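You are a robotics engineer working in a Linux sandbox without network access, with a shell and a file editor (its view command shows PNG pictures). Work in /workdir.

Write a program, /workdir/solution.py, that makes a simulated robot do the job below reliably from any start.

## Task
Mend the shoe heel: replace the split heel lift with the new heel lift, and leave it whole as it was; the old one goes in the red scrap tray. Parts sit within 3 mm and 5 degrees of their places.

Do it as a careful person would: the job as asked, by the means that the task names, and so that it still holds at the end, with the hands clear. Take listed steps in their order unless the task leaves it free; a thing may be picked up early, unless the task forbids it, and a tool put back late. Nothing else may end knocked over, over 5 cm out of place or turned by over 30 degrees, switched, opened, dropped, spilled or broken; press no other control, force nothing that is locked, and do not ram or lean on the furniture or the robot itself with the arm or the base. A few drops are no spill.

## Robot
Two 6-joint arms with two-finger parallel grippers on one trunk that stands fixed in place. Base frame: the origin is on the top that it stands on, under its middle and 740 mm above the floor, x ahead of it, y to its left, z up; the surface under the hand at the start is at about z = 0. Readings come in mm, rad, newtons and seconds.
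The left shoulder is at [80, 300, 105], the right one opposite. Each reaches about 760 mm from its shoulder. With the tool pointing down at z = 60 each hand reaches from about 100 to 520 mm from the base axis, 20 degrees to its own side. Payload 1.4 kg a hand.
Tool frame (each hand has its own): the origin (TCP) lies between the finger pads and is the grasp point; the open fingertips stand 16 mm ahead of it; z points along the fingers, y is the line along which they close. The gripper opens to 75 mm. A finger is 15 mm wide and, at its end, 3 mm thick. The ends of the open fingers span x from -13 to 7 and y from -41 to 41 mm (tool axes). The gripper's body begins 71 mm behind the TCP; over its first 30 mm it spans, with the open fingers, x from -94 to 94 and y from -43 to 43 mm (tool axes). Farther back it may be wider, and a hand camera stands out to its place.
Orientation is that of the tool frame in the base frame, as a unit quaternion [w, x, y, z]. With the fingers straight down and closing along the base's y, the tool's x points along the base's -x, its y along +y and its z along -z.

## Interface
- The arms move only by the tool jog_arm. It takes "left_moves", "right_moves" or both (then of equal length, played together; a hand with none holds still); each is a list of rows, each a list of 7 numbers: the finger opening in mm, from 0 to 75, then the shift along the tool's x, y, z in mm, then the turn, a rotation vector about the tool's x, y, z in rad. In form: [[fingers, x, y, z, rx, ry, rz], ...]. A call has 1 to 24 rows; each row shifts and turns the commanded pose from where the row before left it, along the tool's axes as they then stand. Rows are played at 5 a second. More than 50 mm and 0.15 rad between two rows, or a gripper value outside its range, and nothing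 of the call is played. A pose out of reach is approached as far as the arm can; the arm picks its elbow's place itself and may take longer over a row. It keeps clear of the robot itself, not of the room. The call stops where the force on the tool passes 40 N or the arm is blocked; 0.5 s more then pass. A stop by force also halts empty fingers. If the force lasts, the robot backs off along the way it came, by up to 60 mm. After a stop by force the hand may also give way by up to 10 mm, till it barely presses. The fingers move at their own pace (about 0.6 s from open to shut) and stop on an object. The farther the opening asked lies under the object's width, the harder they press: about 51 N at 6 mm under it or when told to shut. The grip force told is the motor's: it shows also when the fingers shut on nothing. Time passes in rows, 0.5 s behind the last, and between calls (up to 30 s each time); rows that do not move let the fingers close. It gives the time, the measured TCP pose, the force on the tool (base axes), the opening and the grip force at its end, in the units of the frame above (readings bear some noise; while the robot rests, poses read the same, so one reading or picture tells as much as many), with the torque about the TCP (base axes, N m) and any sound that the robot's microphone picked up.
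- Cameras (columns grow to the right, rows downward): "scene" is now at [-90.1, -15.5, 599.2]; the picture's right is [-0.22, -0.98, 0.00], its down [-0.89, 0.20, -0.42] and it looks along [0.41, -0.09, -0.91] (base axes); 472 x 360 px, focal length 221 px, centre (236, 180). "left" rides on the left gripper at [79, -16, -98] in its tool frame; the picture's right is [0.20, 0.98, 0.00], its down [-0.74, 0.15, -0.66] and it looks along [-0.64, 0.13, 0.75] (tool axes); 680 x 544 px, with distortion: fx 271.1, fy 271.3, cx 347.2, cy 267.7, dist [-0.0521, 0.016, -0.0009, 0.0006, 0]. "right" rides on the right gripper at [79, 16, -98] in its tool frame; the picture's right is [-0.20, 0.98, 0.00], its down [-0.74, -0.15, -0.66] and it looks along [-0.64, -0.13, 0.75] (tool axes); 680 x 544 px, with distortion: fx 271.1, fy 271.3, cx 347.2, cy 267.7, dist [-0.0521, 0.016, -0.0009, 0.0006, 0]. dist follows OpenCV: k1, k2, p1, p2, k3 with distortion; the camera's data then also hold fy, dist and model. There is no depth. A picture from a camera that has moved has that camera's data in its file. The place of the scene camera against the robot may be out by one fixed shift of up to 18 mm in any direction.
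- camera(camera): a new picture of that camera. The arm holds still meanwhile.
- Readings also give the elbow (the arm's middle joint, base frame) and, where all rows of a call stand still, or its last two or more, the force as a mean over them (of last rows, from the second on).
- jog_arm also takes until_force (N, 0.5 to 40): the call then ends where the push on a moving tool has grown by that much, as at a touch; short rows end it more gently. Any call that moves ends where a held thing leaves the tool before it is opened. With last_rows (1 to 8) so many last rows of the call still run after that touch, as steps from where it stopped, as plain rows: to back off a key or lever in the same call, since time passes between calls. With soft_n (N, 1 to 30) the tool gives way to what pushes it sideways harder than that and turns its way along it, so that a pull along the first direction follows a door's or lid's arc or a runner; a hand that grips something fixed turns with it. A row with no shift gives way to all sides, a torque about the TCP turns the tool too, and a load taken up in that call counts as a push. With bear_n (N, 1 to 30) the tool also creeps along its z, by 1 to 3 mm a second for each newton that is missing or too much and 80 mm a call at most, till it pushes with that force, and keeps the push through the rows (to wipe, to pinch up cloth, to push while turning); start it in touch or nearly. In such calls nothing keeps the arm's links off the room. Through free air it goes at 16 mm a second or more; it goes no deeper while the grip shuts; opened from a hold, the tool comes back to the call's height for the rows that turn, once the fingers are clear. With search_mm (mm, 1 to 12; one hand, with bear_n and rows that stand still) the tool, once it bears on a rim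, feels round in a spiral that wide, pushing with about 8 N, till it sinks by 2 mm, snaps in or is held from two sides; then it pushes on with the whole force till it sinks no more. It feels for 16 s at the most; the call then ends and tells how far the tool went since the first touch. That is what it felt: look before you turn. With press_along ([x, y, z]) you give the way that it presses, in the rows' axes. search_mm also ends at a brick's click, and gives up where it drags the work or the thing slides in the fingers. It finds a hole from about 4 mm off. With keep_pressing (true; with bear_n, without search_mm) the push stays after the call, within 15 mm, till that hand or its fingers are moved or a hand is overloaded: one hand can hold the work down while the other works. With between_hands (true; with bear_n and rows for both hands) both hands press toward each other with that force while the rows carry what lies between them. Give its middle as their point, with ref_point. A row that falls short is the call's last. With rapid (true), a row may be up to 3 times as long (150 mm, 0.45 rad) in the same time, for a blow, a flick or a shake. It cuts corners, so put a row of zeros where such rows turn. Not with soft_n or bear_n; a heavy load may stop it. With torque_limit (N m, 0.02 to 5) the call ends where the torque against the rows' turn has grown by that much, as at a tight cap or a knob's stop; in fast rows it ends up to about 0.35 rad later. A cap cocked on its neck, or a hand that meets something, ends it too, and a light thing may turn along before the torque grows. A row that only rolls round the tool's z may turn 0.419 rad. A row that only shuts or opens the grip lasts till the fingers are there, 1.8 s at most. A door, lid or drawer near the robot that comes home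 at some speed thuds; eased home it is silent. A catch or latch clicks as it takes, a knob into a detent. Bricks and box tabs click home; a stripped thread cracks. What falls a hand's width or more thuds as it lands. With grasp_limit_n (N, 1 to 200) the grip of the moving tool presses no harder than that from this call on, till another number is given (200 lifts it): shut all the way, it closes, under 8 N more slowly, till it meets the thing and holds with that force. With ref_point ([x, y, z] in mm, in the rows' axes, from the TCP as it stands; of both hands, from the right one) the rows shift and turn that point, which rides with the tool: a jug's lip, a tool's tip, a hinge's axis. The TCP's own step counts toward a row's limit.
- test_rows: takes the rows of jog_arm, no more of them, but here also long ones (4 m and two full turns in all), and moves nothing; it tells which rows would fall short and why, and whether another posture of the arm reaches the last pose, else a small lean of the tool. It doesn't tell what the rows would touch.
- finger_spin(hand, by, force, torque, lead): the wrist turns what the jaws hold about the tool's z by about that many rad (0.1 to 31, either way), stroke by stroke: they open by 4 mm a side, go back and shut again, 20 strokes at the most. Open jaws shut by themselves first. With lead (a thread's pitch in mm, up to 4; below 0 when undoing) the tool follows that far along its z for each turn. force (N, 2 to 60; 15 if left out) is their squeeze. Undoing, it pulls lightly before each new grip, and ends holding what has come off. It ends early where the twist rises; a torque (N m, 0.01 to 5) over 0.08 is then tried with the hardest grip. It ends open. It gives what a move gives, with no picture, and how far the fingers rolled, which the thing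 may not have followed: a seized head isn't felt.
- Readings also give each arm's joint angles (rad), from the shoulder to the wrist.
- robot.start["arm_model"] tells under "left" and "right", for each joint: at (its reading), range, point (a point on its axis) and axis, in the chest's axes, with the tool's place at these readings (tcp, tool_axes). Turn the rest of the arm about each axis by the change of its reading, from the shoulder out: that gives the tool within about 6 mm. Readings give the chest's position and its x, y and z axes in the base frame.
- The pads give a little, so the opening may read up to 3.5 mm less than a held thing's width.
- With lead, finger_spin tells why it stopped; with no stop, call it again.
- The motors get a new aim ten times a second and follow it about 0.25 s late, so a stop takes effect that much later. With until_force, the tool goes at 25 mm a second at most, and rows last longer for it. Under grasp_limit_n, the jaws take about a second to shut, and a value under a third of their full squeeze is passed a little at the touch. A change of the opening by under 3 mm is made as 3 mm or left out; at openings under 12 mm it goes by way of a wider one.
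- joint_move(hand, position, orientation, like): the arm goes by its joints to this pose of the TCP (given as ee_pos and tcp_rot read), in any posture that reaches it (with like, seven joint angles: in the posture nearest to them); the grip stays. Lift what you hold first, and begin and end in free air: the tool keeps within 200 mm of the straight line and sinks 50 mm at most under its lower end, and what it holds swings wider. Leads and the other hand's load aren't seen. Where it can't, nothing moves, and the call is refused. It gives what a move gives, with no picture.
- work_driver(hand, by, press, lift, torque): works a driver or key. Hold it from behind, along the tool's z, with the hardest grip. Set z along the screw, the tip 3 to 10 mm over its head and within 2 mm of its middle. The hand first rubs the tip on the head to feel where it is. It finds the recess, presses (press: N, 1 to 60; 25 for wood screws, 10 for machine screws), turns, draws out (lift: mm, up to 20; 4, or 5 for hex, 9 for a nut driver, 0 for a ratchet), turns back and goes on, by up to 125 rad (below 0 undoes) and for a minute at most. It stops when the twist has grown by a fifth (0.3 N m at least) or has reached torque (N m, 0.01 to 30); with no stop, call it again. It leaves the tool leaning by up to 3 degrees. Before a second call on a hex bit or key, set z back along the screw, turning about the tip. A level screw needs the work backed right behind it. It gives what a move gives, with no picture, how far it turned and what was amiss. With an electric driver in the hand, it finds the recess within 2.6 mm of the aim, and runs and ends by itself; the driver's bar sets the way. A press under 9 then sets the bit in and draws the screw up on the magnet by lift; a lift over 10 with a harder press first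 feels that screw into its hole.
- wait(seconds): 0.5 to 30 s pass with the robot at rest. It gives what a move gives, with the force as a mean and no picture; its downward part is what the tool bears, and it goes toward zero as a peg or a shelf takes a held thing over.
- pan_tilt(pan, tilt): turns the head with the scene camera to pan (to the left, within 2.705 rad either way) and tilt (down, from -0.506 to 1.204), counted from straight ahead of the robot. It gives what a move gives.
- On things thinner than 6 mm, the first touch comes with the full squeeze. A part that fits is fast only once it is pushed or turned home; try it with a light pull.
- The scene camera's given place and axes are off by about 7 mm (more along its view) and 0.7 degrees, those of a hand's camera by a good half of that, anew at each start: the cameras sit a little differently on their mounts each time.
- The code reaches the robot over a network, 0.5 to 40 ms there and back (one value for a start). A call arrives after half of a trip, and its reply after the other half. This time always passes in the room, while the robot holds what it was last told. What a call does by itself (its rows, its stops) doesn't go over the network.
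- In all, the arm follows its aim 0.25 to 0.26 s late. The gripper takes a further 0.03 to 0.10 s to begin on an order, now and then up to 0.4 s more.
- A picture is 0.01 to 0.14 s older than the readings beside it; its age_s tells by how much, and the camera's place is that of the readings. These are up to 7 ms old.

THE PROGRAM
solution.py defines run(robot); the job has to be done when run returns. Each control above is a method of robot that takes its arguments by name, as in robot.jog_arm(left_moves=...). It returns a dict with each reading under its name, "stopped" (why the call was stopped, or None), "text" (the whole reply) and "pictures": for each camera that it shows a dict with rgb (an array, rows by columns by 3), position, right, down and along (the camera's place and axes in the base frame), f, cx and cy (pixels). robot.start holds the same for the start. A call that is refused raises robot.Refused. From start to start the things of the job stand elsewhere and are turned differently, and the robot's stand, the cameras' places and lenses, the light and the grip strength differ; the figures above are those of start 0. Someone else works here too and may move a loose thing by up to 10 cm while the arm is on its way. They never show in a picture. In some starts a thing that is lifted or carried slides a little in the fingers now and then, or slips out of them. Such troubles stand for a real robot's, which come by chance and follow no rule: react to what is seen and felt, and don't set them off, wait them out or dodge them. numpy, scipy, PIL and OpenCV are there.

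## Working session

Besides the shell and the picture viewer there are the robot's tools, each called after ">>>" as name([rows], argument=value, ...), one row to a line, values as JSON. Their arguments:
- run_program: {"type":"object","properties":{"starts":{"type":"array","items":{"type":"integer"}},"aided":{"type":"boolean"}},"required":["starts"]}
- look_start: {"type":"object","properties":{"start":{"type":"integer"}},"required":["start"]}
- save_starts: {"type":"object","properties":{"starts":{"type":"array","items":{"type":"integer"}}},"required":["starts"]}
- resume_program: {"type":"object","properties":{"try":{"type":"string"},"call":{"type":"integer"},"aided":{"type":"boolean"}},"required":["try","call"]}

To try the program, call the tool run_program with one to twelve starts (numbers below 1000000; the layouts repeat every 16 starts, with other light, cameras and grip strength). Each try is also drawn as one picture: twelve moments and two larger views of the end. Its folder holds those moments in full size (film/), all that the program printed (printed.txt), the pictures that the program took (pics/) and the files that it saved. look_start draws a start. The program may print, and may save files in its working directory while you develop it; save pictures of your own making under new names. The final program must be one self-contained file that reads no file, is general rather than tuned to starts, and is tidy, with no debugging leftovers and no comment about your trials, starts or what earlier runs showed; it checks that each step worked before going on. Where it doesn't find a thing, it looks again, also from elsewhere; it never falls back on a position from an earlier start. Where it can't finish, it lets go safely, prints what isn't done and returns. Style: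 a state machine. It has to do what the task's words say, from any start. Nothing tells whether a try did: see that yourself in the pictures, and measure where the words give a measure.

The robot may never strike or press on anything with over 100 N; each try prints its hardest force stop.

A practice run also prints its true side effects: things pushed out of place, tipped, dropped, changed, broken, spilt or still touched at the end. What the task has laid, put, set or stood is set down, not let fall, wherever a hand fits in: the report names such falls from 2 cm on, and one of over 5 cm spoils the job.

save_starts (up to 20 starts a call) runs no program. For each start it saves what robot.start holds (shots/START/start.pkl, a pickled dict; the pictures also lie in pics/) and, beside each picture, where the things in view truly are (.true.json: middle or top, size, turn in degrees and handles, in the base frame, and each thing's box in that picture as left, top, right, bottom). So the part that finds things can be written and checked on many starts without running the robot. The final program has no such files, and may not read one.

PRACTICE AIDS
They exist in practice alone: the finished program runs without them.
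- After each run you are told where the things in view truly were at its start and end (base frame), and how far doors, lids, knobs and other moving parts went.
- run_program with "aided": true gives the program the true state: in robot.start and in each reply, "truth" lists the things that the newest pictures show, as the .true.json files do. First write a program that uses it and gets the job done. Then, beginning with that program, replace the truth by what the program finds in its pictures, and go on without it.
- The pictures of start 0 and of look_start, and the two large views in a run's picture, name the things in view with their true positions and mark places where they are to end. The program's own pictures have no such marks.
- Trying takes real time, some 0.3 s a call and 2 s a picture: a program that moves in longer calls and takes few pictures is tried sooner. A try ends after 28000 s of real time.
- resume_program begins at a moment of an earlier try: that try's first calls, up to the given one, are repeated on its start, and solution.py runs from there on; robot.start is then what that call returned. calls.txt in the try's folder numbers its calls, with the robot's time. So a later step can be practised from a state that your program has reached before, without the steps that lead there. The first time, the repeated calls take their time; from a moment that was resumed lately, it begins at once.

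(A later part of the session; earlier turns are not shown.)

```bash
cd /workdir && cat src/c_fit.py src/d_find.py
```

```text
# ---------------------------------------------------------------- fitting outlines to pictures

Fit = namedtuple('Fit', 'pose score count doubt')
WOOD = np.array([4.7, 0.35, 0.42])
TABLE_SAMPLES = np.array([[x, y, 0.0] for x in range(-60, 600, 12) for y in range(-600, 700, 12)])


class Shot:
    """A picture with its lens, the camera's pose as read, and its colour gradients."""

    def __init__(self, picture, pose=None, shade=0.0):
        self.shade = shade
        self.rgb = cv2.GaussianBlur(np.asarray(picture['rgb'], np.float32), (0, 0), 0.7)
        self.height, self.width = self.rgb.shape[:2]
        self.focal = np.array([picture['f'], picture.get('fy', picture['f'])], float)
        self.centre = np.array([picture['cx'], picture['cy']], float)
        self.dist = np.array(picture.get('dist', np.zeros(5)), float)
        given = frame_of_axes(*(picture[key] for key in ('position', 'right', 'down', 'along')))
        self.pose = given if pose is None else pose
        light = cv2.GaussianBlur(self.rgb.mean(axis=2), (0, 0), 5)[..., None] + 25
        self.slopes = [cv2.Sobel(self.rgb, -1, *order) / (8 * light) for order in ((1, 0), (0, 1))]
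        self.covered = np.zeros((self.height, self.width), np.uint8)
        tints = np.log(self.rgb + 6) @ np.array([[1 / 3, 1, 0], [1 / 3, -1, 1], [1 / 3, 0, -1]], np.float32)
        pixels = self.project(carry(inverse(self.pose), TABLE_SAMPLES))
        table = sample(tints, pixels)
        table = table[self.is_open(pixels) & (np.abs(table - WOOD) < [1.0, 0.22, 0.25]).all(axis=1)]
        self.tints = tints - np.float32(np.median(table, axis=0) if len(table) > 20 else WOOD)

    def project(self, points):
        """Pixels of points given in the camera's frame."""
        flat = np.clip(points[..., :2] / np.maximum(points[..., 2:], 1.0), -3, 3)
        k1, k2, p1, p2, k3 = self.dist
        x, y = flat[..., 0], flat[..., 1]
        r = x * x + y * y
        gain = 1 + r * (k1 + r * (k2 + r * k3))
        bent = np.stack([x * gain + 2 * p1 * x * y + p2 * (r + 2 * x * x),
                         y * gain + 2 * p2 * x * y + p1 * (r + 2 * y * y)], axis=-1)
        return np.where(points[..., 2:] > 1.0, bent * self.focal + self.centre, -1000.0)

    def is_open(self, pixels, border=3):
        """Which pixels lie in the picture and are not covered."""
        size = np.array([self.width, self.height])
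        inside = ((pixels >= border) & (pixels < size - border)).all(axis=-1)
        at = np.clip(np.round(pixels), 0, size - 1).astype(int)
        return inside & (self.covered[at[..., 1], at[..., 0]] == 0)

    def cover(self, points):
        """Leave out of account what lies within the outline of points given in the camera's frame."""
        hull = cv2.convexHull(np.round(self.project(points)).astype(np.int32))
        cv2.fillConvexPoly(self.covered, hull, 1)
        cv2.polylines(self.covered, [hull], True, 1, 7)

    def top_tint(self, part, pose):
        """The tint of the upper face of a part at a pose in the camera's frame."""
        flat = np.vstack([heel_shape(part)[0] * share for share in (0.2, 0.6, 0.8)])
        pixels = self.project(carry(pose, np.c_[flat, np.full(len(flat), part.height)]))
        return np.median(sample(self.tints, pixels), axis=0)

    def edge_strength(self, pixels, normals, steps):
        """How clearly an edge with the given normal and colour step shows at rows of pixels."""
        du, dv = (sample(slope, pixels) for slope in self.slopes)
        nu, nv = normals[:, None, :1], normals[:, None, 1:]
        across, along = du * nu + dv * nv, dv * nu - du * nv
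        signed = np.einsum('nkc,nc->nk', across, steps)
        strength = np.where(steps.any(axis=1)[:, None], signed, np.linalg.norm(across, axis=2))
        return np.maximum(strength - 0.5 * np.linalg.norm(along, axis=2), 0)


def sample(image, pixels):
    where = np.asarray(pixels, np.float32)
    rows = where.reshape(len(where), -1, 2)
    values = cv2.remap(image, rows, None, cv2.INTER_LINEAR, borderMode=cv2.BORDER_REPLICATE)
    return values.reshape(where.shape[:-1] + image.shape[2:])


def clarity(strength):
    return strength ** 2 / (strength ** 2 + 0.03 ** 2)


def behind(eye, points, solid):
    """Which points a convex solid, given by its planes, hides from the eye."""
    start = solid[:, :3] @ eye - solid[:, 3] + 0.4
    rate = (points - eye) @ solid[:, :3].T
    crossing = -start / np.where(np.abs(rate) < 1e-9, 1e-9, rate)
    enters = np.where(rate < 0, crossing, 0).max(axis=1)
    leaves = np.where(rate >= 0, crossing, 1).min(axis=1)
    return enters < np.minimum(leaves, 1)


class Outline:
    """The edges of a model that a picture can show when the model is near a given pose."""

    def __init__(self, shot, model, pose):
        self.shot = shot
        eye = inverse(pose)[:3, 3]
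        edges, solids = model(eye)
        outward = unit(np.cross(edges[:, 0:3] - eye, edges[:, 3:6]))
        edges[:, 0:3] += outward * edges[:, 9:10]
        self.keep = shot.is_open(shot.project(carry(pose, edges[:, 0:3])))
        for solid in solids:
            self.keep &= ~behind(eye, edges[:, 0:3], solid)
        edges = edges[self.keep]
        self.points, self.tangents, self.steps = edges[:, 0:3], edges[:, 3:6], edges[:, 6:9]

    def place(self, pose):
        """Pixels and outward normals of the edge points."""
        pixels = self.shot.project(carry(pose, self.points))
        ahead = unit(self.shot.project(carry(pose, self.points + 0.1 * self.tangents)) - pixels)
        return pixels, np.c_[-ahead[:, 1], ahead[:, 0]]

    def motion(self, pose, pixels):
        """How the pixels move with a small shift and turn of the model."""
        moves = [np.broadcast_to(axis, self.points.shape) for axis in (X, Y, Z)]
        moves += [np.cross(axis, self.points) for axis in (X, Y, Z)]
        moved = self.shot.project(carry(pose, self.points + 1e-4 * np.array(moves)))
        return (moved - pixels).transpose(1, 2, 0) / 1e-4

    def clarities(self, pose):
        pixels, normals = self.place(pose)
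        near = pixels[:, None] + np.array([-0.5, 0, 0.5])[:, None] * normals[:, None]
        return clarity(self.shot.edge_strength(near, normals, self.steps).max(axis=1))

    def offsets(self, pixels, normals, reach):
        """Distance along each normal to the best edge in reach, and how clear that edge is."""
        away = np.arange(-reach - 0.5, reach + 0.6, 0.5)
        line = pixels[:, None] + away[:, None] * normals[:, None]
        strength = self.shot.edge_strength(line, normals, self.steps)
        left, middle, right = strength[:, :-2], strength[:, 1:-1], strength[:, 2:]
        peaks = np.where((middle > left) & (middle >= right), middle, 0)
        best = (np.sqrt(peaks) * np.exp(-(away[1:-1] / reach) ** 2)).argmax(axis=1)
        pick = np.arange(len(best)), best
        curve = np.minimum(left[pick] - 2 * middle[pick] + right[pick], -1e-9)
        fine = np.clip(0.25 * (left[pick] - right[pick]) / curve, -0.25, 0.25)
        return away[1:-1][best] + fine, clarity(peaks[pick])

    def likely_starts(self, guess, sigma, reach, count):
        """Poses that put the outline on the best matching shifts in the picture."""
        pixels, normals = self.place(guess)
        line = np.arange(-reach, reach + 1, 1.5)
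        shifts = np.stack(np.meshgrid(line, line), axis=-1).reshape(-1, 2)
        strength = self.shot.edge_strength(pixels[:, None] + shifts, normals, self.steps)
        votes = cv2.GaussianBlur(clarity(strength).mean(axis=0).reshape(len(line), -1), (0, 0), 0.8)
        peaks = np.where(votes == cv2.dilate(votes, np.ones((3, 3))), votes, 0).ravel()
        motion = self.motion(guess, pixels).reshape(-1, 6)
        solver = np.linalg.solve(motion.T @ motion + np.diag(sigma ** -2.0), motion.T)
        steps = [solver @ np.tile(shifts[i], len(pixels)) for i in np.argsort(-peaks)[:count]]
        return [guess @ frame(step[:3], step[3:]) for step in steps]

    def refine(self, pose, guess, sigma, reaches):
        """Pull the outline onto the picture's edges; gives the pose and its standard deviations."""
        prior = np.diag(sigma ** -2.0)
        for reach in reaches:
            pixels, normals = self.place(pose)
            offset, clear = self.offsets(pixels, normals, reach)
            motion = np.einsum('nd,ndk->nk', normals, self.motion(pose, pixels))
            step, scale = np.zeros(6), 0.3 * reach
            for _ in range(3):
                weight = clear / (scale ** 2 + (offset - motion @ step) ** 2) / 3
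                firmness = motion.T @ (motion * weight[:, None]) + prior
                step = np.linalg.solve(firmness, motion.T @ (weight * offset) - prior @ gap(guess, pose))
            pose = pose @ frame(step[:3], step[3:])
        return pose, np.sqrt(np.diag(np.linalg.inv(firmness)))


def fit_model(shot, model, guess, sigma, reach, tries=8):
    """The model's pose in the camera's frame near a guess, or None if too little of it is in view."""
    outline = Outline(shot, model, guess)
    if len(outline.points) < 20:
        return None
    starts = [guess] + outline.likely_starts(guess, sigma, reach, 3)
    outline = Outline(shot, model, starts[1])
    if len(outline.points) < 20:
        return None

    def merit(pose):
        return outline.clarities(pose).sum() - 0.7 * np.sum((gap(guess, pose) / sigma) ** 2)

    best = max((outline.refine(start, guess, sigma, (7, 5, 3, 2))[0] for start in starts), key=merit)
    dice = np.random.default_rng(0)
    for _ in range(tries):
        step = dice.normal(size=6) * np.minimum(sigma, spread(2.5, 3.0))
        other = outline.refine(best @ frame(step[:3], step[3:]), guess, sigma, (7, 5, 3, 2))[0]
        best = max(best, other, key=merit)
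    outline = Outline(shot, model, best)
    if len(outline.points) < 20:
        return None
    pose, doubt = outline.refine(best, guess, sigma, (2, 1.5, 1.5))
    clear = outline.clarities(pose)
    return Fit(pose, clear.mean(), len(clear), doubt)


def best_of(fits):
    return max(filter(None, fits), key=lambda fit: fit.score, default=None)


def scores(fit, least):
    return fit is not None and fit.score >= least


# ---------------------------------------------------------------- finding things in pictures

class TopView:
    """What a picture shows of a level plane, on a square grid: columns along x, rows along y."""

    def __init__(self, shot, centre, half, cell):
        line = np.arange(-half, half + cell / 2, cell)
        self.cell, self.shade = cell, shot.shade
        self.places = np.stack(np.meshgrid(line, line, [0.0]), axis=-1)[:, :, 0] + centre
        pixels = shot.project(carry(inverse(shot.pose), self.places))
        self.open = shot.is_open(pixels)
        self.tints = cv2.GaussianBlur(sample(shot.tints, pixels), (0, 0), 0.7)
        along_x, along_y = (cv2.Sobel(self.tints, -1, *order) / 8 for order in ((1, 0), (0, 1)))
        xx, yy, xy = ((a * b).sum(axis=2) for a, b in ((along_x, along_x), (along_y, along_y), (along_x, along_y)))
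        self.contrast = np.sqrt(xx + yy)
        self.grain = [np.float32(self.open) * value / (xx + yy + 0.04 ** 2) for value in (xx - yy, 2 * xy)]

    def likely_parts(self, part, count=4):
        """Level poses at which the plane shows something with the outline and tint of a part's top."""
        flat, normals = heel_shape(part)
        reach, turns, votes = int(45 / self.cell), np.arange(24) * 15 * DEG, []
        for turn in turns:
            cells = np.round(flat @ frame(turn=Z * turn)[:2, :2].T / self.cell).astype(int) + reach
            doubled = 2 * (np.arctan2(normals[:, 1], normals[:, 0]) + turn)
            vote = 0
            for grain, weights in zip(self.grain, (np.cos(doubled), np.sin(doubled))):
                stencil = np.zeros((2 * reach + 1, 2 * reach + 1), np.float32)
                np.add.at(stencil, (cells[:, 1], cells[:, 0]), weights / len(flat))
                vote = vote + cv2.filter2D(grain, -1, stencil, borderType=cv2.BORDER_CONSTANT)
            votes.append(vote)
        inner = cv2.blur(self.tints, (int(30 / self.cell),) * 2)
        merit = np.max(votes, axis=0) * self.open / (1 + tint_error(inner, part, self.shade) ** 6)
        window = np.ones((int(30 / self.cell),) * 2)
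        rows, columns = np.nonzero((merit == cv2.dilate(merit, window)) & (merit > 0.15))
        order = np.argsort(-merit[rows, columns])[:count]
        way = turns[np.argmax(votes, axis=0)]
        return [frame(self.places[at] - Z * part.height, Z * way[at]) for at in zip(rows[order], columns[order])]

    def tray(self):
        """The pose at which the tray covers the most red and the least else, or None."""
        evidence = np.float32(self.open * np.where(self.tints[..., 1] > 0.45, 1, -1))
        reach, turns, votes = int(100 / self.cell), np.arange(12) * 15 * DEG, []
        for turn in turns:
            corners = cv2.boxPoints(((reach, reach), 2 * np.array(TRAY_HALF) / self.cell, turn / DEG))
            stencil = np.zeros((2 * reach + 1, 2 * reach + 1), np.float32)
            cv2.fillConvexPoly(stencil, np.int32(corners.round()), 1)
            stencil = cv2.GaussianBlur(stencil / stencil.sum(), (0, 0), 4 / self.cell)
            votes.append(cv2.filter2D(evidence, -1, stencil, borderType=cv2.BORDER_CONSTANT))
        way, row, column = np.unravel_index(np.argmax(votes), np.shape(votes))
        return frame(self.places[row, column] * [1, 1, 0], Z * turns[way]) if np.max(votes) > 0.4 else None

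    def leaflet(self):
        """The block that the leaflet fills, leaning back from the near edge of the largest white patch."""
        white = (self.tints[..., 0] > -0.15) & (self.tints[..., 1] < -0.1) & (self.tints[..., 2] < -0.12)
        count, labels, stats, _ = cv2.connectedComponentsWithStats(np.uint8(white & self.open))
        areas = stats[1:, cv2.CC_STAT_AREA] * self.cell ** 2
        if count < 2 or areas.max() < 150 ** 2:
            return None
        patch = np.float32(self.places[labels == 1 + areas.argmax()][:, :2])
        corners = cv2.approxPolyDP(cv2.convexHull(patch), 12, True)[:, 0]
        sides = np.roll(corners, -1, axis=0) - corners
        near = np.argmax(-sides[:, 1])
        foot = frame([*(corners[near] + sides[near] / 2), 0], Z * np.arctan2(sides[near, 0], -sides[near, 1]))
        half = max(np.linalg.norm(sides[near]) / 2, 215)
        return Block(foot @ frame(turn=Y * 20 * DEG), (0, -half, 0), (150, half, 300), 5.0)

    def room(self):
        """How far each place is from anything that is not bare table."""
        wood = (np.abs(self.tints) < [0.7, 0.15, 0.17]).all(axis=2)
        marks = np.uint8(self.contrast > 0.05)
        _, labels, stats, _ = cv2.connectedComponentsWithStats(marks)
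        marked = (labels > 0) & (stats[labels, cv2.CC_STAT_AREA] * self.cell ** 2 > 80)
        bare = np.pad(np.uint8(wood & self.open & ~marked), 1)
        return cv2.distanceTransform(bare, cv2.DIST_L2, 5)[1:-1, 1:-1] * self.cell


def tint_error(tints, part, shade):
    """Under 1 where a tint can be that of the part, darkened by no more than the shade."""
    low, high = np.array(part.tint) - [shade * X, 0 * X]
    return (np.abs(2 * tints - low - high) / (high - low)).max(axis=-1)


def sight_parts(shot, part, centre, half, coarse=False):
    """Where a picture shows a part with its underside near a place: scores and poses, the best first."""
    view, found = TopView(shot, centre + Z * part.height, half, 3.0 if coarse else 2.0), []
    sigma = spread([6, 6, 4], [3, 3, 10]) if coarse else spread(8, 10)
    for guess in view.likely_parts(part):
        fit = fit_model(shot, part_model(part, not coarse), inverse(shot.pose) @ guess, sigma, 4 if coarse else 8)
        if fit and tint_error(shot.top_tint(part, fit.pose), part, shot.shade) < 1:
            found.append((fit.score, shot.pose @ fit.pose))
    return sorted(found, key=lambda pair: -pair[0])


def sight_stand(shot, stack, centre, half, coarse=False):
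    """The best fit of the stand, begun wherever the top of its stack seems to be."""
    top, height = stack[-1] if stack else SEAT, height_of(stack)
    view = TopView(shot, [*centre[:2], SEAT_Z + height], half, 3.0 if coarse else 2.0)
    sigma, reach, tries = (spread([6, 6, 10], [1, 1, 8]), 6, 3) if coarse else (spread(7, 4), 24, 24)
    return best_of(fit_model(shot, stand_model(stack), inverse(shot.pose) @ raised(guess, top.height - height),
                             sigma, reach, tries) for guess in view.likely_parts(top, 5 if coarse else 2))
```

```bash
cd /workdir && cat src/e_arm.py src/f_hand.py
```

```text
# ---------------------------------------------------------------- the arms

class Trouble(Exception):
    """A step did not work out."""


class Chain:
    """The six joints of one arm."""

    def __init__(self, start, side):
        model = start['arm_model'][side]
        chest = frame_of_axes(start['chest position'], *start['chest axes'])
        self.used = [k for k, axis in enumerate(model['axis']) if np.any(axis)]
        self.home = np.array(model['at'])[self.used]
        self.limits = np.array(model['range'])[self.used]
        self.points = carry(chest, model['point'])[self.used]
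        self.axes = unit(np.array(model['axis'])[self.used]) @ chest[:3, :3].T
        self.tool = chest @ frame_of_axes(model['tcp'], *model['tool_axes'])
        self.foot = self.points[0] * [1, 1, 0]

    def forward(self, joints):
        """The tool's pose, and how it shifts and turns with each joint."""
        pose, axes, points = np.eye(4), [], []
        for axis, point, angle in zip(self.axes, self.points, joints - self.home):
            axes.append(pose[:3, :3] @ axis)
            points.append(carry(pose, point))
            link = frame(turn=axis * angle)
            link[:3, 3] = point - link[:3, :3] @ point
            pose = pose @ link
        pose = pose @ self.tool
        return pose, np.vstack([np.cross(axes, pose[:3, 3] - np.array(points)).T, np.array(axes).T])

    def pose(self, joints):
        return self.forward(joints)[0]

    def bearing(self, place):
        return np.arctan2(place[1] - self.foot[1], place[0] - self.foot[0])

    def seed(self, goal):
        """The usual posture, swung toward a goal and rolled to its heading."""
        joints = self.home.copy()
        joints[0] += (self.bearing(goal[:3, 3]) - self.bearing(self.tool[:3, 3])) * self.axes[0, 2]
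        pose, rates = self.forward(joints)
        joints[5] += wrapped(heading(goal) - heading(pose)) * np.sign(rates[5, 5])
        return joints

    def solve(self, goal, joints=None, margin=0.04):
        """Joint angles for a pose that keep a margin from their limits, or None."""
        joints = self.seed(goal) if joints is None else joints
        weight = np.repeat([1.0, 200.0], 3)
        for _ in range(25):
            pose, rates = self.forward(joints)
            error = weight * np.r_[goal[:3, 3] - pose[:3, 3], turn_of(goal @ inverse(pose))]
            if np.abs(error).max() < 0.01:
                inside = (joints > self.limits[:, 0] + margin) & (joints < self.limits[:, 1] - margin)
                return joints if inside.all() else None
            rates *= weight[:, None]
            step = np.linalg.solve(rates.T @ rates + 25 * np.eye(6), rates.T @ error)
            joints = joints + step * min(1, 0.4 / np.abs(step).max())
        return None


class Arm:
    """One arm, with what is known of its joints' offsets and of how far friction lets them trail."""

    def __init__(self, robot, side):
        self.robot, self.side = robot, side
        self.chain = Chain(robot.start, side)
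        self.offset = np.zeros(6)
        self.lag = np.outer([-1, 1], [0.006, 0.02, 0.017, 0.02, 0.016, 0.014])
        self.fingers = WIDE
        self.aim = None
        self.sounds = ''
        self.reply = robot.start

    def reading(self, name):
        return np.array(self.reply[f'{self.side}_{name}'], float)

    @property
    def motors(self):
        return self.reading('joint angles')[self.chain.used]

    @property
    def joints(self):
        return self.motors + self.offset

    @property
    def tool(self):
        return self.chain.pose(self.joints)

    def push(self):
        """How hard the tool presses on things; what the joints' friction adds is a few newtons."""
        return np.linalg.norm(self.reading('mean force' if f'{self.side}_mean force' in self.reply else 'ft_force'))

    def trim(self, seen, height):
        """Correct the joints' offsets by a thing that is seen at a pose but lies level at a known height."""
        tool, rates = self.chain.forward(self.joints)
        rise = rates[2] + np.cross(rates[3:].T, seen[:3, 3] - tool[:3, 3])[:, 2]
        doubt = np.array([1.5, 0.4 * DEG, 0.4 * DEG])
        rates = np.vstack([rise, rates[3:5]]) / doubt[:, None]
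        error = np.r_[height - seen[2, 3], np.cross(seen[:3, 2], Z)[:2]] / doubt
        firmness = np.diag((np.array([1, 0.7, 1, 2, 2, 1]) * DEG) ** -2)
        self.offset = self.offset + np.linalg.solve(rates.T @ rates + firmness, rates.T @ error)

    def relax(self):
        """Aim the motors at where they are, which ends any push and makes the commanded pose known."""
        aim = self.chain.pose(self.motors + self.lag.mean(axis=0))
        x, y, z, w = Rotation.from_matrix(aim[:3, :3]).as_quat().tolist()
        self.reply = self.robot.joint_move(hand=self.side, position=aim[:3, 3].tolist(), orientation=[w, x, y, z],
                                           like=self.reading('joint angles').tolist())
        self.aim = aim

    def send(self, steps, **options):
        rows = [[float(self.fingers), *map(float, step)] for step in steps]
        self.reply = self.robot.jog_arm(**{f'{self.side}_moves': rows}, **options)
        self.sounds += str(self.reply.get('heard') or '')

    def jog(self, steps):
        self.send(steps)
        if self.reply['stopped'] or 'out of reach' in self.reply['text']:
            self.aim = None
            raise Trouble(f"the {self.side} hand stopped: {self.reply['stopped'] or 'out of reach'}")

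    def command(self, postures, stride):
        """Lead the motors' aim through postures and let the joints come to rest."""
        if self.aim is None:
            self.relax()
        steps, start = [], self.chain.solve(self.aim, self.motors, -1)
        for posture in postures:
            ends = [self.chain.pose(start + share * (posture - start)) for share in np.linspace(0, 1, 9)]
            longest = max(size(gap(a, b), stride, 0.14) for a, b in zip(ends, ends[1:]))
            for share in np.linspace(0, 1, int(8.2 * longest) + 2)[1:]:
                pose = self.chain.pose(start + share * (posture - start))
                steps.append(gap(self.aim, pose))
                self.aim = pose
            start = posture
        steps += [np.zeros(6)] * 2
        for first in range(0, len(steps), 24):
            self.jog(steps[first:first + 24])

    def follow(self, postures, stride=40.0, free=True):
        """Go through postures, aiming each joint ahead by as much as it trails. A move in free air tells how much."""
        aims, last, was = [], self.joints, np.zeros(6)
        for posture in postures:
            run = posture - last
            way = np.sign(run) * (np.abs(run) > DEAD_STEP)
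            lead = self.lag.mean(axis=0) + way * (self.lag[1] - self.lag[0]) / 2 - self.offset
            if (way != was).any() and np.abs(run).max() > 0.05:
                aims.append(last + run * 0.025 / np.abs(run).max() + lead)
            aims.append(posture + lead)
            last, was = posture, way
        self.command(aims, stride)
        if free and self.push() > 10 and size(gap(self.tool, self.chain.pose(last)), 6, 3 * DEG) > 1:
            raise Trouble(f'the {self.side} hand met something')
        if free:
            for row, moved in zip(self.lag, (run < -0.5 * RUN_UP, run > 0.5 * RUN_UP)):
                row[moved] += 0.5 * np.clip(last - self.joints, -0.015, 0.015)[moved]
            self.lag = np.clip(self.lag, [[-0.045], [-0.01]], [[0.01], [0.045]])

    def posture(self, goal, joints=None):
        joints = self.chain.solve(goal, self.joints if joints is None else joints, 0.0)
        if joints is None:
            raise Trouble(f'the {self.side} hand cannot reach')
        return joints

    def line(self, start, goal, stride):
        """Postures along the straight way from a posture to a pose."""
        origin, postures = self.chain.pose(start), [start]
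        step = gap(origin, goal)
        for share in np.linspace(0, 1, int(size(step, stride, 0.12)) + 2)[1:]:
            postures.append(self.posture(origin @ frame(share * step[:3], share * step[3:]), postures[-1]))
        return postures[1:]

    def glide(self, goal, stride=15.0, free=True):
        self.follow(self.line(self.joints, goal, stride), stride + 20, free)

    def approach(self, goal):
        """Come down on a pose with a run-up in every joint: friction spoils smaller steps."""
        end = self.posture(goal)
        run = self.posture(raised(goal, 12)) - end
        self.follow([end + np.where(run > -DEAD_STEP, 1, -1) * np.maximum(np.abs(run), RUN_UP), end])

    def ease(self):
        """End a push where the hand stands."""
        self.follow([self.joints], free=False)

    def grip(self, opening):
        self.fingers = opening
        self.jog(np.zeros((3, 6)))
# ---------------------------------------------------------------- the hands

class World:
    """What is known of the things on the table."""

    def __init__(self):
        self.stack = list(WORN)
        self.lying = {}
        self.leads = {}
        self.tray = None
        self.fixed = [Block(np.eye(4), (0, 0, 0), (0, 0, 700), 45.0)]


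class Hand(Arm):
    """An arm with its camera and the part that it holds."""

    def __init__(self, robot, side, world):
        super().__init__(robot, side)
        self.world = world
        self.outward = 1 if side == 'left' else -1
        self.mount = MOUNTS[side]
        self.stand = self.at_heel = None
        self.held = self.in_hand = None
        self.resting = False
        world.fixed.append(Block(frame(self.chain.foot), (0, 0, 0), (0, 0, 160), 55.0))

    # ---- seeing

    def calibrate(self, picture):
        """Find how the camera sits from where it sees the open fingers."""
        fit = fit_model(Shot(picture), finger_model(self.side, WIDE), inverse(MOUNTS[self.side]), spread(4, 0.4), 20)
        if scores(fit, 0.7):
            self.mount = inverse(fit.pose)
        return scores(fit, 0.7)

    def look(self, measure=True):
        """A picture without the gripper; the pose of a held part is measured anew and the part left out too."""
        picture = self.robot.camera(camera=self.side)['pictures'][self.side]
        shot, back = Shot(picture, self.tool @ self.mount, HAND_SHADE), inverse(self.mount)
        opening = self.reading('opening')
        shot.cover(carry(back, corners_of((-45, -60, -110), (25, 60, -62))))
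        if self.held:
            if measure:
                self.see_held(shot)
            shot.cover(carry(back @ self.in_hand, outline_of(self.held)))
        for side, outline in finger_outlines(self.side, opening):
            root = corners_of((-36, opening / 2, -66), (10, opening / 2 + 25, -66)) * [1, side, 1]
            shot.cover(carry(back, np.vstack([outline, root])))
        return shot

    def see_held(self, shot):
        """Measure how the part sits in the fingers; rubber is as much narrower as they squash it."""
        part, across = self.held, self.in_hand[1, :3]
        full = part.width if abs(across[1]) > 0.7 else part.length
        squash = np.eye(3) - np.outer(across, across) * max(1 - (self.reading('opening') + PAD_GIVE) / full, 0)
        model = part_model(part, squash=squash)
        fit = fit_model(shot, model, inverse(self.mount) @ self.in_hand, spread(3, 4), 12)
        if not scores(fit, 0.8):
            swung = [inverse(self.mount) @ frame(Z * 12, Y * angle * DEG) @ frame(-Z * 12) @ self.in_hand
                     for angle in (-30, -15, 0, 15, 30)]
            other = best_of(fit_model(shot, model, pose, spread(6, 8), 24) for pose in swung)
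            fit = other if fit is None or scores(other, fit.score + 0.06) else fit
        if not scores(fit, 0.6):
            raise Trouble(f'the {part.name} does not show in the fingers')
        self.in_hand = self.mount @ fit.pose

    def see_stand(self, shot, stack, whole=False, search=False):
        """Measure where the stand is. It is level, so a view of the whole also tells how the hand is really turned."""
        sigma, reach = (spread(4.5, [2.5, 2.5, 2]), 20) if whole else (spread(2.5, [0.4, 0.4, 2]), 12)
        fit = fit_model(shot, stand_model(stack), inverse(shot.pose) @ self.stand, sigma, reach)
        if search and not scores(fit, 0.9):
            fit = best_of([fit, sight_stand(shot, stack, self.stand[:3, 3], 90)])
        if not scores(fit, 0.75) or fit.count < 60:
            return False
        if whole:
            self.trim(shot.pose @ fit.pose, SEAT_Z)
            shot.pose = self.tool @ self.mount
        seen = shot.pose @ fit.pose
        self.stand = level(seen, seen[2, 3])
        return True

    def see_part(self, shot, part, near):
        """The pose of a part that should lie close to a known pose, or None."""
        fit = fit_model(shot, part_model(part), inverse(shot.pose) @ near, spread(4, 4), 16)
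        if scores(fit, 0.75) and tint_error(shot.top_tint(part, fit.pose), part, shot.shade) < 1:
            return shot.pose @ fit.pose
        return None

    # ---- finding the way

    def obstacles(self, without=None):
        world = self.world
        blocks = [Block(pose, (0, 0, 0), (0, 0, part.height), 36.0) for part, pose in world.lying.items() if part != without]
        blocks += [] if self.stand is None else shoe_blocks(self.stand, world.stack) + tray_blocks(world.tray)
        return world.fixed + blocks

    def points(self):
        points = gripper_points(self.side, self.reading('opening'))
        return np.vstack([points, carry(self.in_hand, outline_of(self.held))]) if self.held else points

    def room_at(self, pose, points, without=None, rise=40.0):
        """How clear of everything the hand keeps on its way straight down to a pose; below 0 out of reach."""
        if self.chain.solve(pose) is None or self.chain.solve(raised(pose, rise)) is None:
            return -np.inf
        return clearance(carry(pose, points) + np.arange(0, 130, 15)[:, None, None] * Z, self.obstacles(without))

    def over(self, pose, height):
        """A pose straight above another, leaning outward as far as the arm needs to get there."""
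        place = np.r_[pose[:2, 3], max(height, pose[2, 3])]
        bearing = self.chain.bearing(place)
        for lean in np.arange(0, 45, 5) * DEG:
            lifted = frame(place, lean * np.array([np.sin(bearing), -np.cos(bearing), 0])) @ frame(-pose[:3, 3]) @ pose
            if self.chain.solve(lifted) is not None:
                return lifted
        return pose

    def around(self, radius, bearing, height, pitch):
        """A pose by its distance and bearing from the arm's foot, facing away from it."""
        place = self.chain.foot + [radius * np.cos(bearing), radius * np.sin(bearing), height]
        return pointing_down(place, bearing, pitch)

    def crossing(self, postures):
        """The least clearance on the way through postures, low things on the table included."""
        poses = [self.chain.pose(joints) for a, b in zip(postures, postures[1:])
                 for joints in np.linspace(a, b, int(np.abs(b - a).max() / 0.06) + 2)]
        points = np.array([carry(pose, self.points()) for pose in poses])
        return min(clearance(points, self.obstacles()), points[..., 2].min() - LOW_THINGS)

    def travel(self, goal):
        """Go up, across and down to a pose, no higher than it takes to keep clear of everything."""
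        start, end, ways = self.joints, self.chain.solve(goal, margin=0.0), []
        if end is None:
            raise Trouble(f'the {self.side} hand cannot reach')
        for height, draw_in in [(height, False) for height in (0, 85, 120, 155, 190, 215)] + [(190, True), (215, True)]:
            try:
                up, down = (self.line(joints, self.over(self.chain.pose(joints), height), 30) for joints in (start, end))
                inner = [self.posture(self.around(260, self.chain.bearing(pose[:3, 3]), height, 20 * DEG), self.chain.home)
                         for pose in (self.tool, goal) if draw_in]
            except Trouble:
                continue
            room = self.crossing([up[-1], *inner, down[-1]])
            ways.append((room, up + inner + down[::-1] + [end]))
            if room > 22:
                break
        room, way = max(ways, key=lambda pair: pair[0], default=(-np.inf, None))
        if room < 3:
            raise Trouble(f'the {self.side} hand has no clear way')
        self.resting = False
        self.follow([b for a, b in zip([start] + way, way) if np.abs(b - a).max() > 0.002] or [end])
        if size(gap(self.tool, goal), 25, 10 * DEG) > 1:
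            self.aim = None
            raise Trouble(f'the {self.side} hand was held back on its way')

    def rest(self):
        if not self.resting:
            self.travel(self.around(280, self.outward * 105 * DEG, 185, 15 * DEG))
            self.resting = True

    def viewpoint(self, place, distances):
        """A free pose from which the camera sees a place past the shoe, or None."""
        bearing, points = self.chain.bearing(place), self.points()
        for distance in distances:
            for turn in np.array([0, 35, -35, 70, -70, 100, -100]) * DEG:
                for pitch in np.array([5, 20, -10, 35]) * DEG:
                    pose = pointing_down(place, bearing + turn, pitch)
                    pose = pose @ frame(-self.mount[:3, 3] - distance * np.array([-0.36, 0, 0.93]))
                    ray = np.linspace(carry(pose, self.mount[:3, 3]), place, 16)[:-4]
                    if (self.chain.solve(pose) is not None and clearance(carry(pose, points), self.obstacles()) > 25
                            and clearance(ray, shoe_blocks(self.stand, self.world.stack)) > 15):
                        return pose
        return None

    # ---- handling

    def send(self, steps, **options):
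        super().send(steps, **options)
        if self.held and self.reading('opening') < self.held.width - 10:
            part, self.held, self.aim = self.held, None, None
            self.world.leads[part] = [carry(self.tool @ self.in_hand, centre_of(part) * X)]
            raise Trouble(f'the {part.name} slipped out of the fingers')

    def close_on(self, part, pose):
        self.grip(0.0)
        if not -5 < self.reading('opening') - part.width < 0.6:
            raise Trouble(f'the fingers did not close on the {part.name}')
        self.held, self.in_hand = part, inverse(self.tool) @ pose

    def let_go(self, opening=WIDE):
        """Open the fingers and draw them up clear of the part; gives where it was left."""
        self.ease()
        pose, self.held = self.tool @ self.in_hand, None
        self.grip(opening)
        self.glide(self.over(self.tool, self.tool[2, 3] + 35))
        return pose

    def push_down(self, depth, stride=5.0):
        """Aim so far straight down; gives how far the hand stayed above that."""
        goal = raised(self.tool, -depth)
        self.glide(goal, stride, free=False)
        return self.tool[2, 3] - goal[2, 3]

    def bear_down(self, shifts, force, **options):
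        """Make shifts, given in the base frame, while pushing straight down with a force."""
        axes = self.tool[:3, :3]
        self.aim = None
        self.send([np.r_[shift @ axes, 0, 0, 0] for shift in shifts], bear_n=force, press_along=(-Z @ axes).tolist(), **options)
        self.relax()

    def press(self, force):
        """Push straight down, harder step by step, until there is a click or the force is reached."""
        start = self.tool
        for depth in range(8, 80, 7):
            if 'snap' in self.sounds or self.push() > force:
                break
            self.glide(raised(start, -depth), 5, free=False)
        self.ease()

    def touch_down(self, most):
        """Lower the hand until something bears it."""
        lowest = self.tool[2, 3] - most
        while self.push_down(12) < 6:
            if self.tool[2, 3] < lowest:
                raise Trouble(f'nothing bears the {self.side} hand')

    def set_down(self, pose, opening=WIDE):
        """Lower the held part on to a pose until something bears it, and let go."""
        goal = pose @ inverse(self.in_hand)
        self.travel(raised(goal, 45))
        self.look()
        goal = pose @ inverse(self.in_hand)
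        self.glide(raised(goal, 5), 10)
        self.touch_down(30)
        return self.let_go(opening)
```

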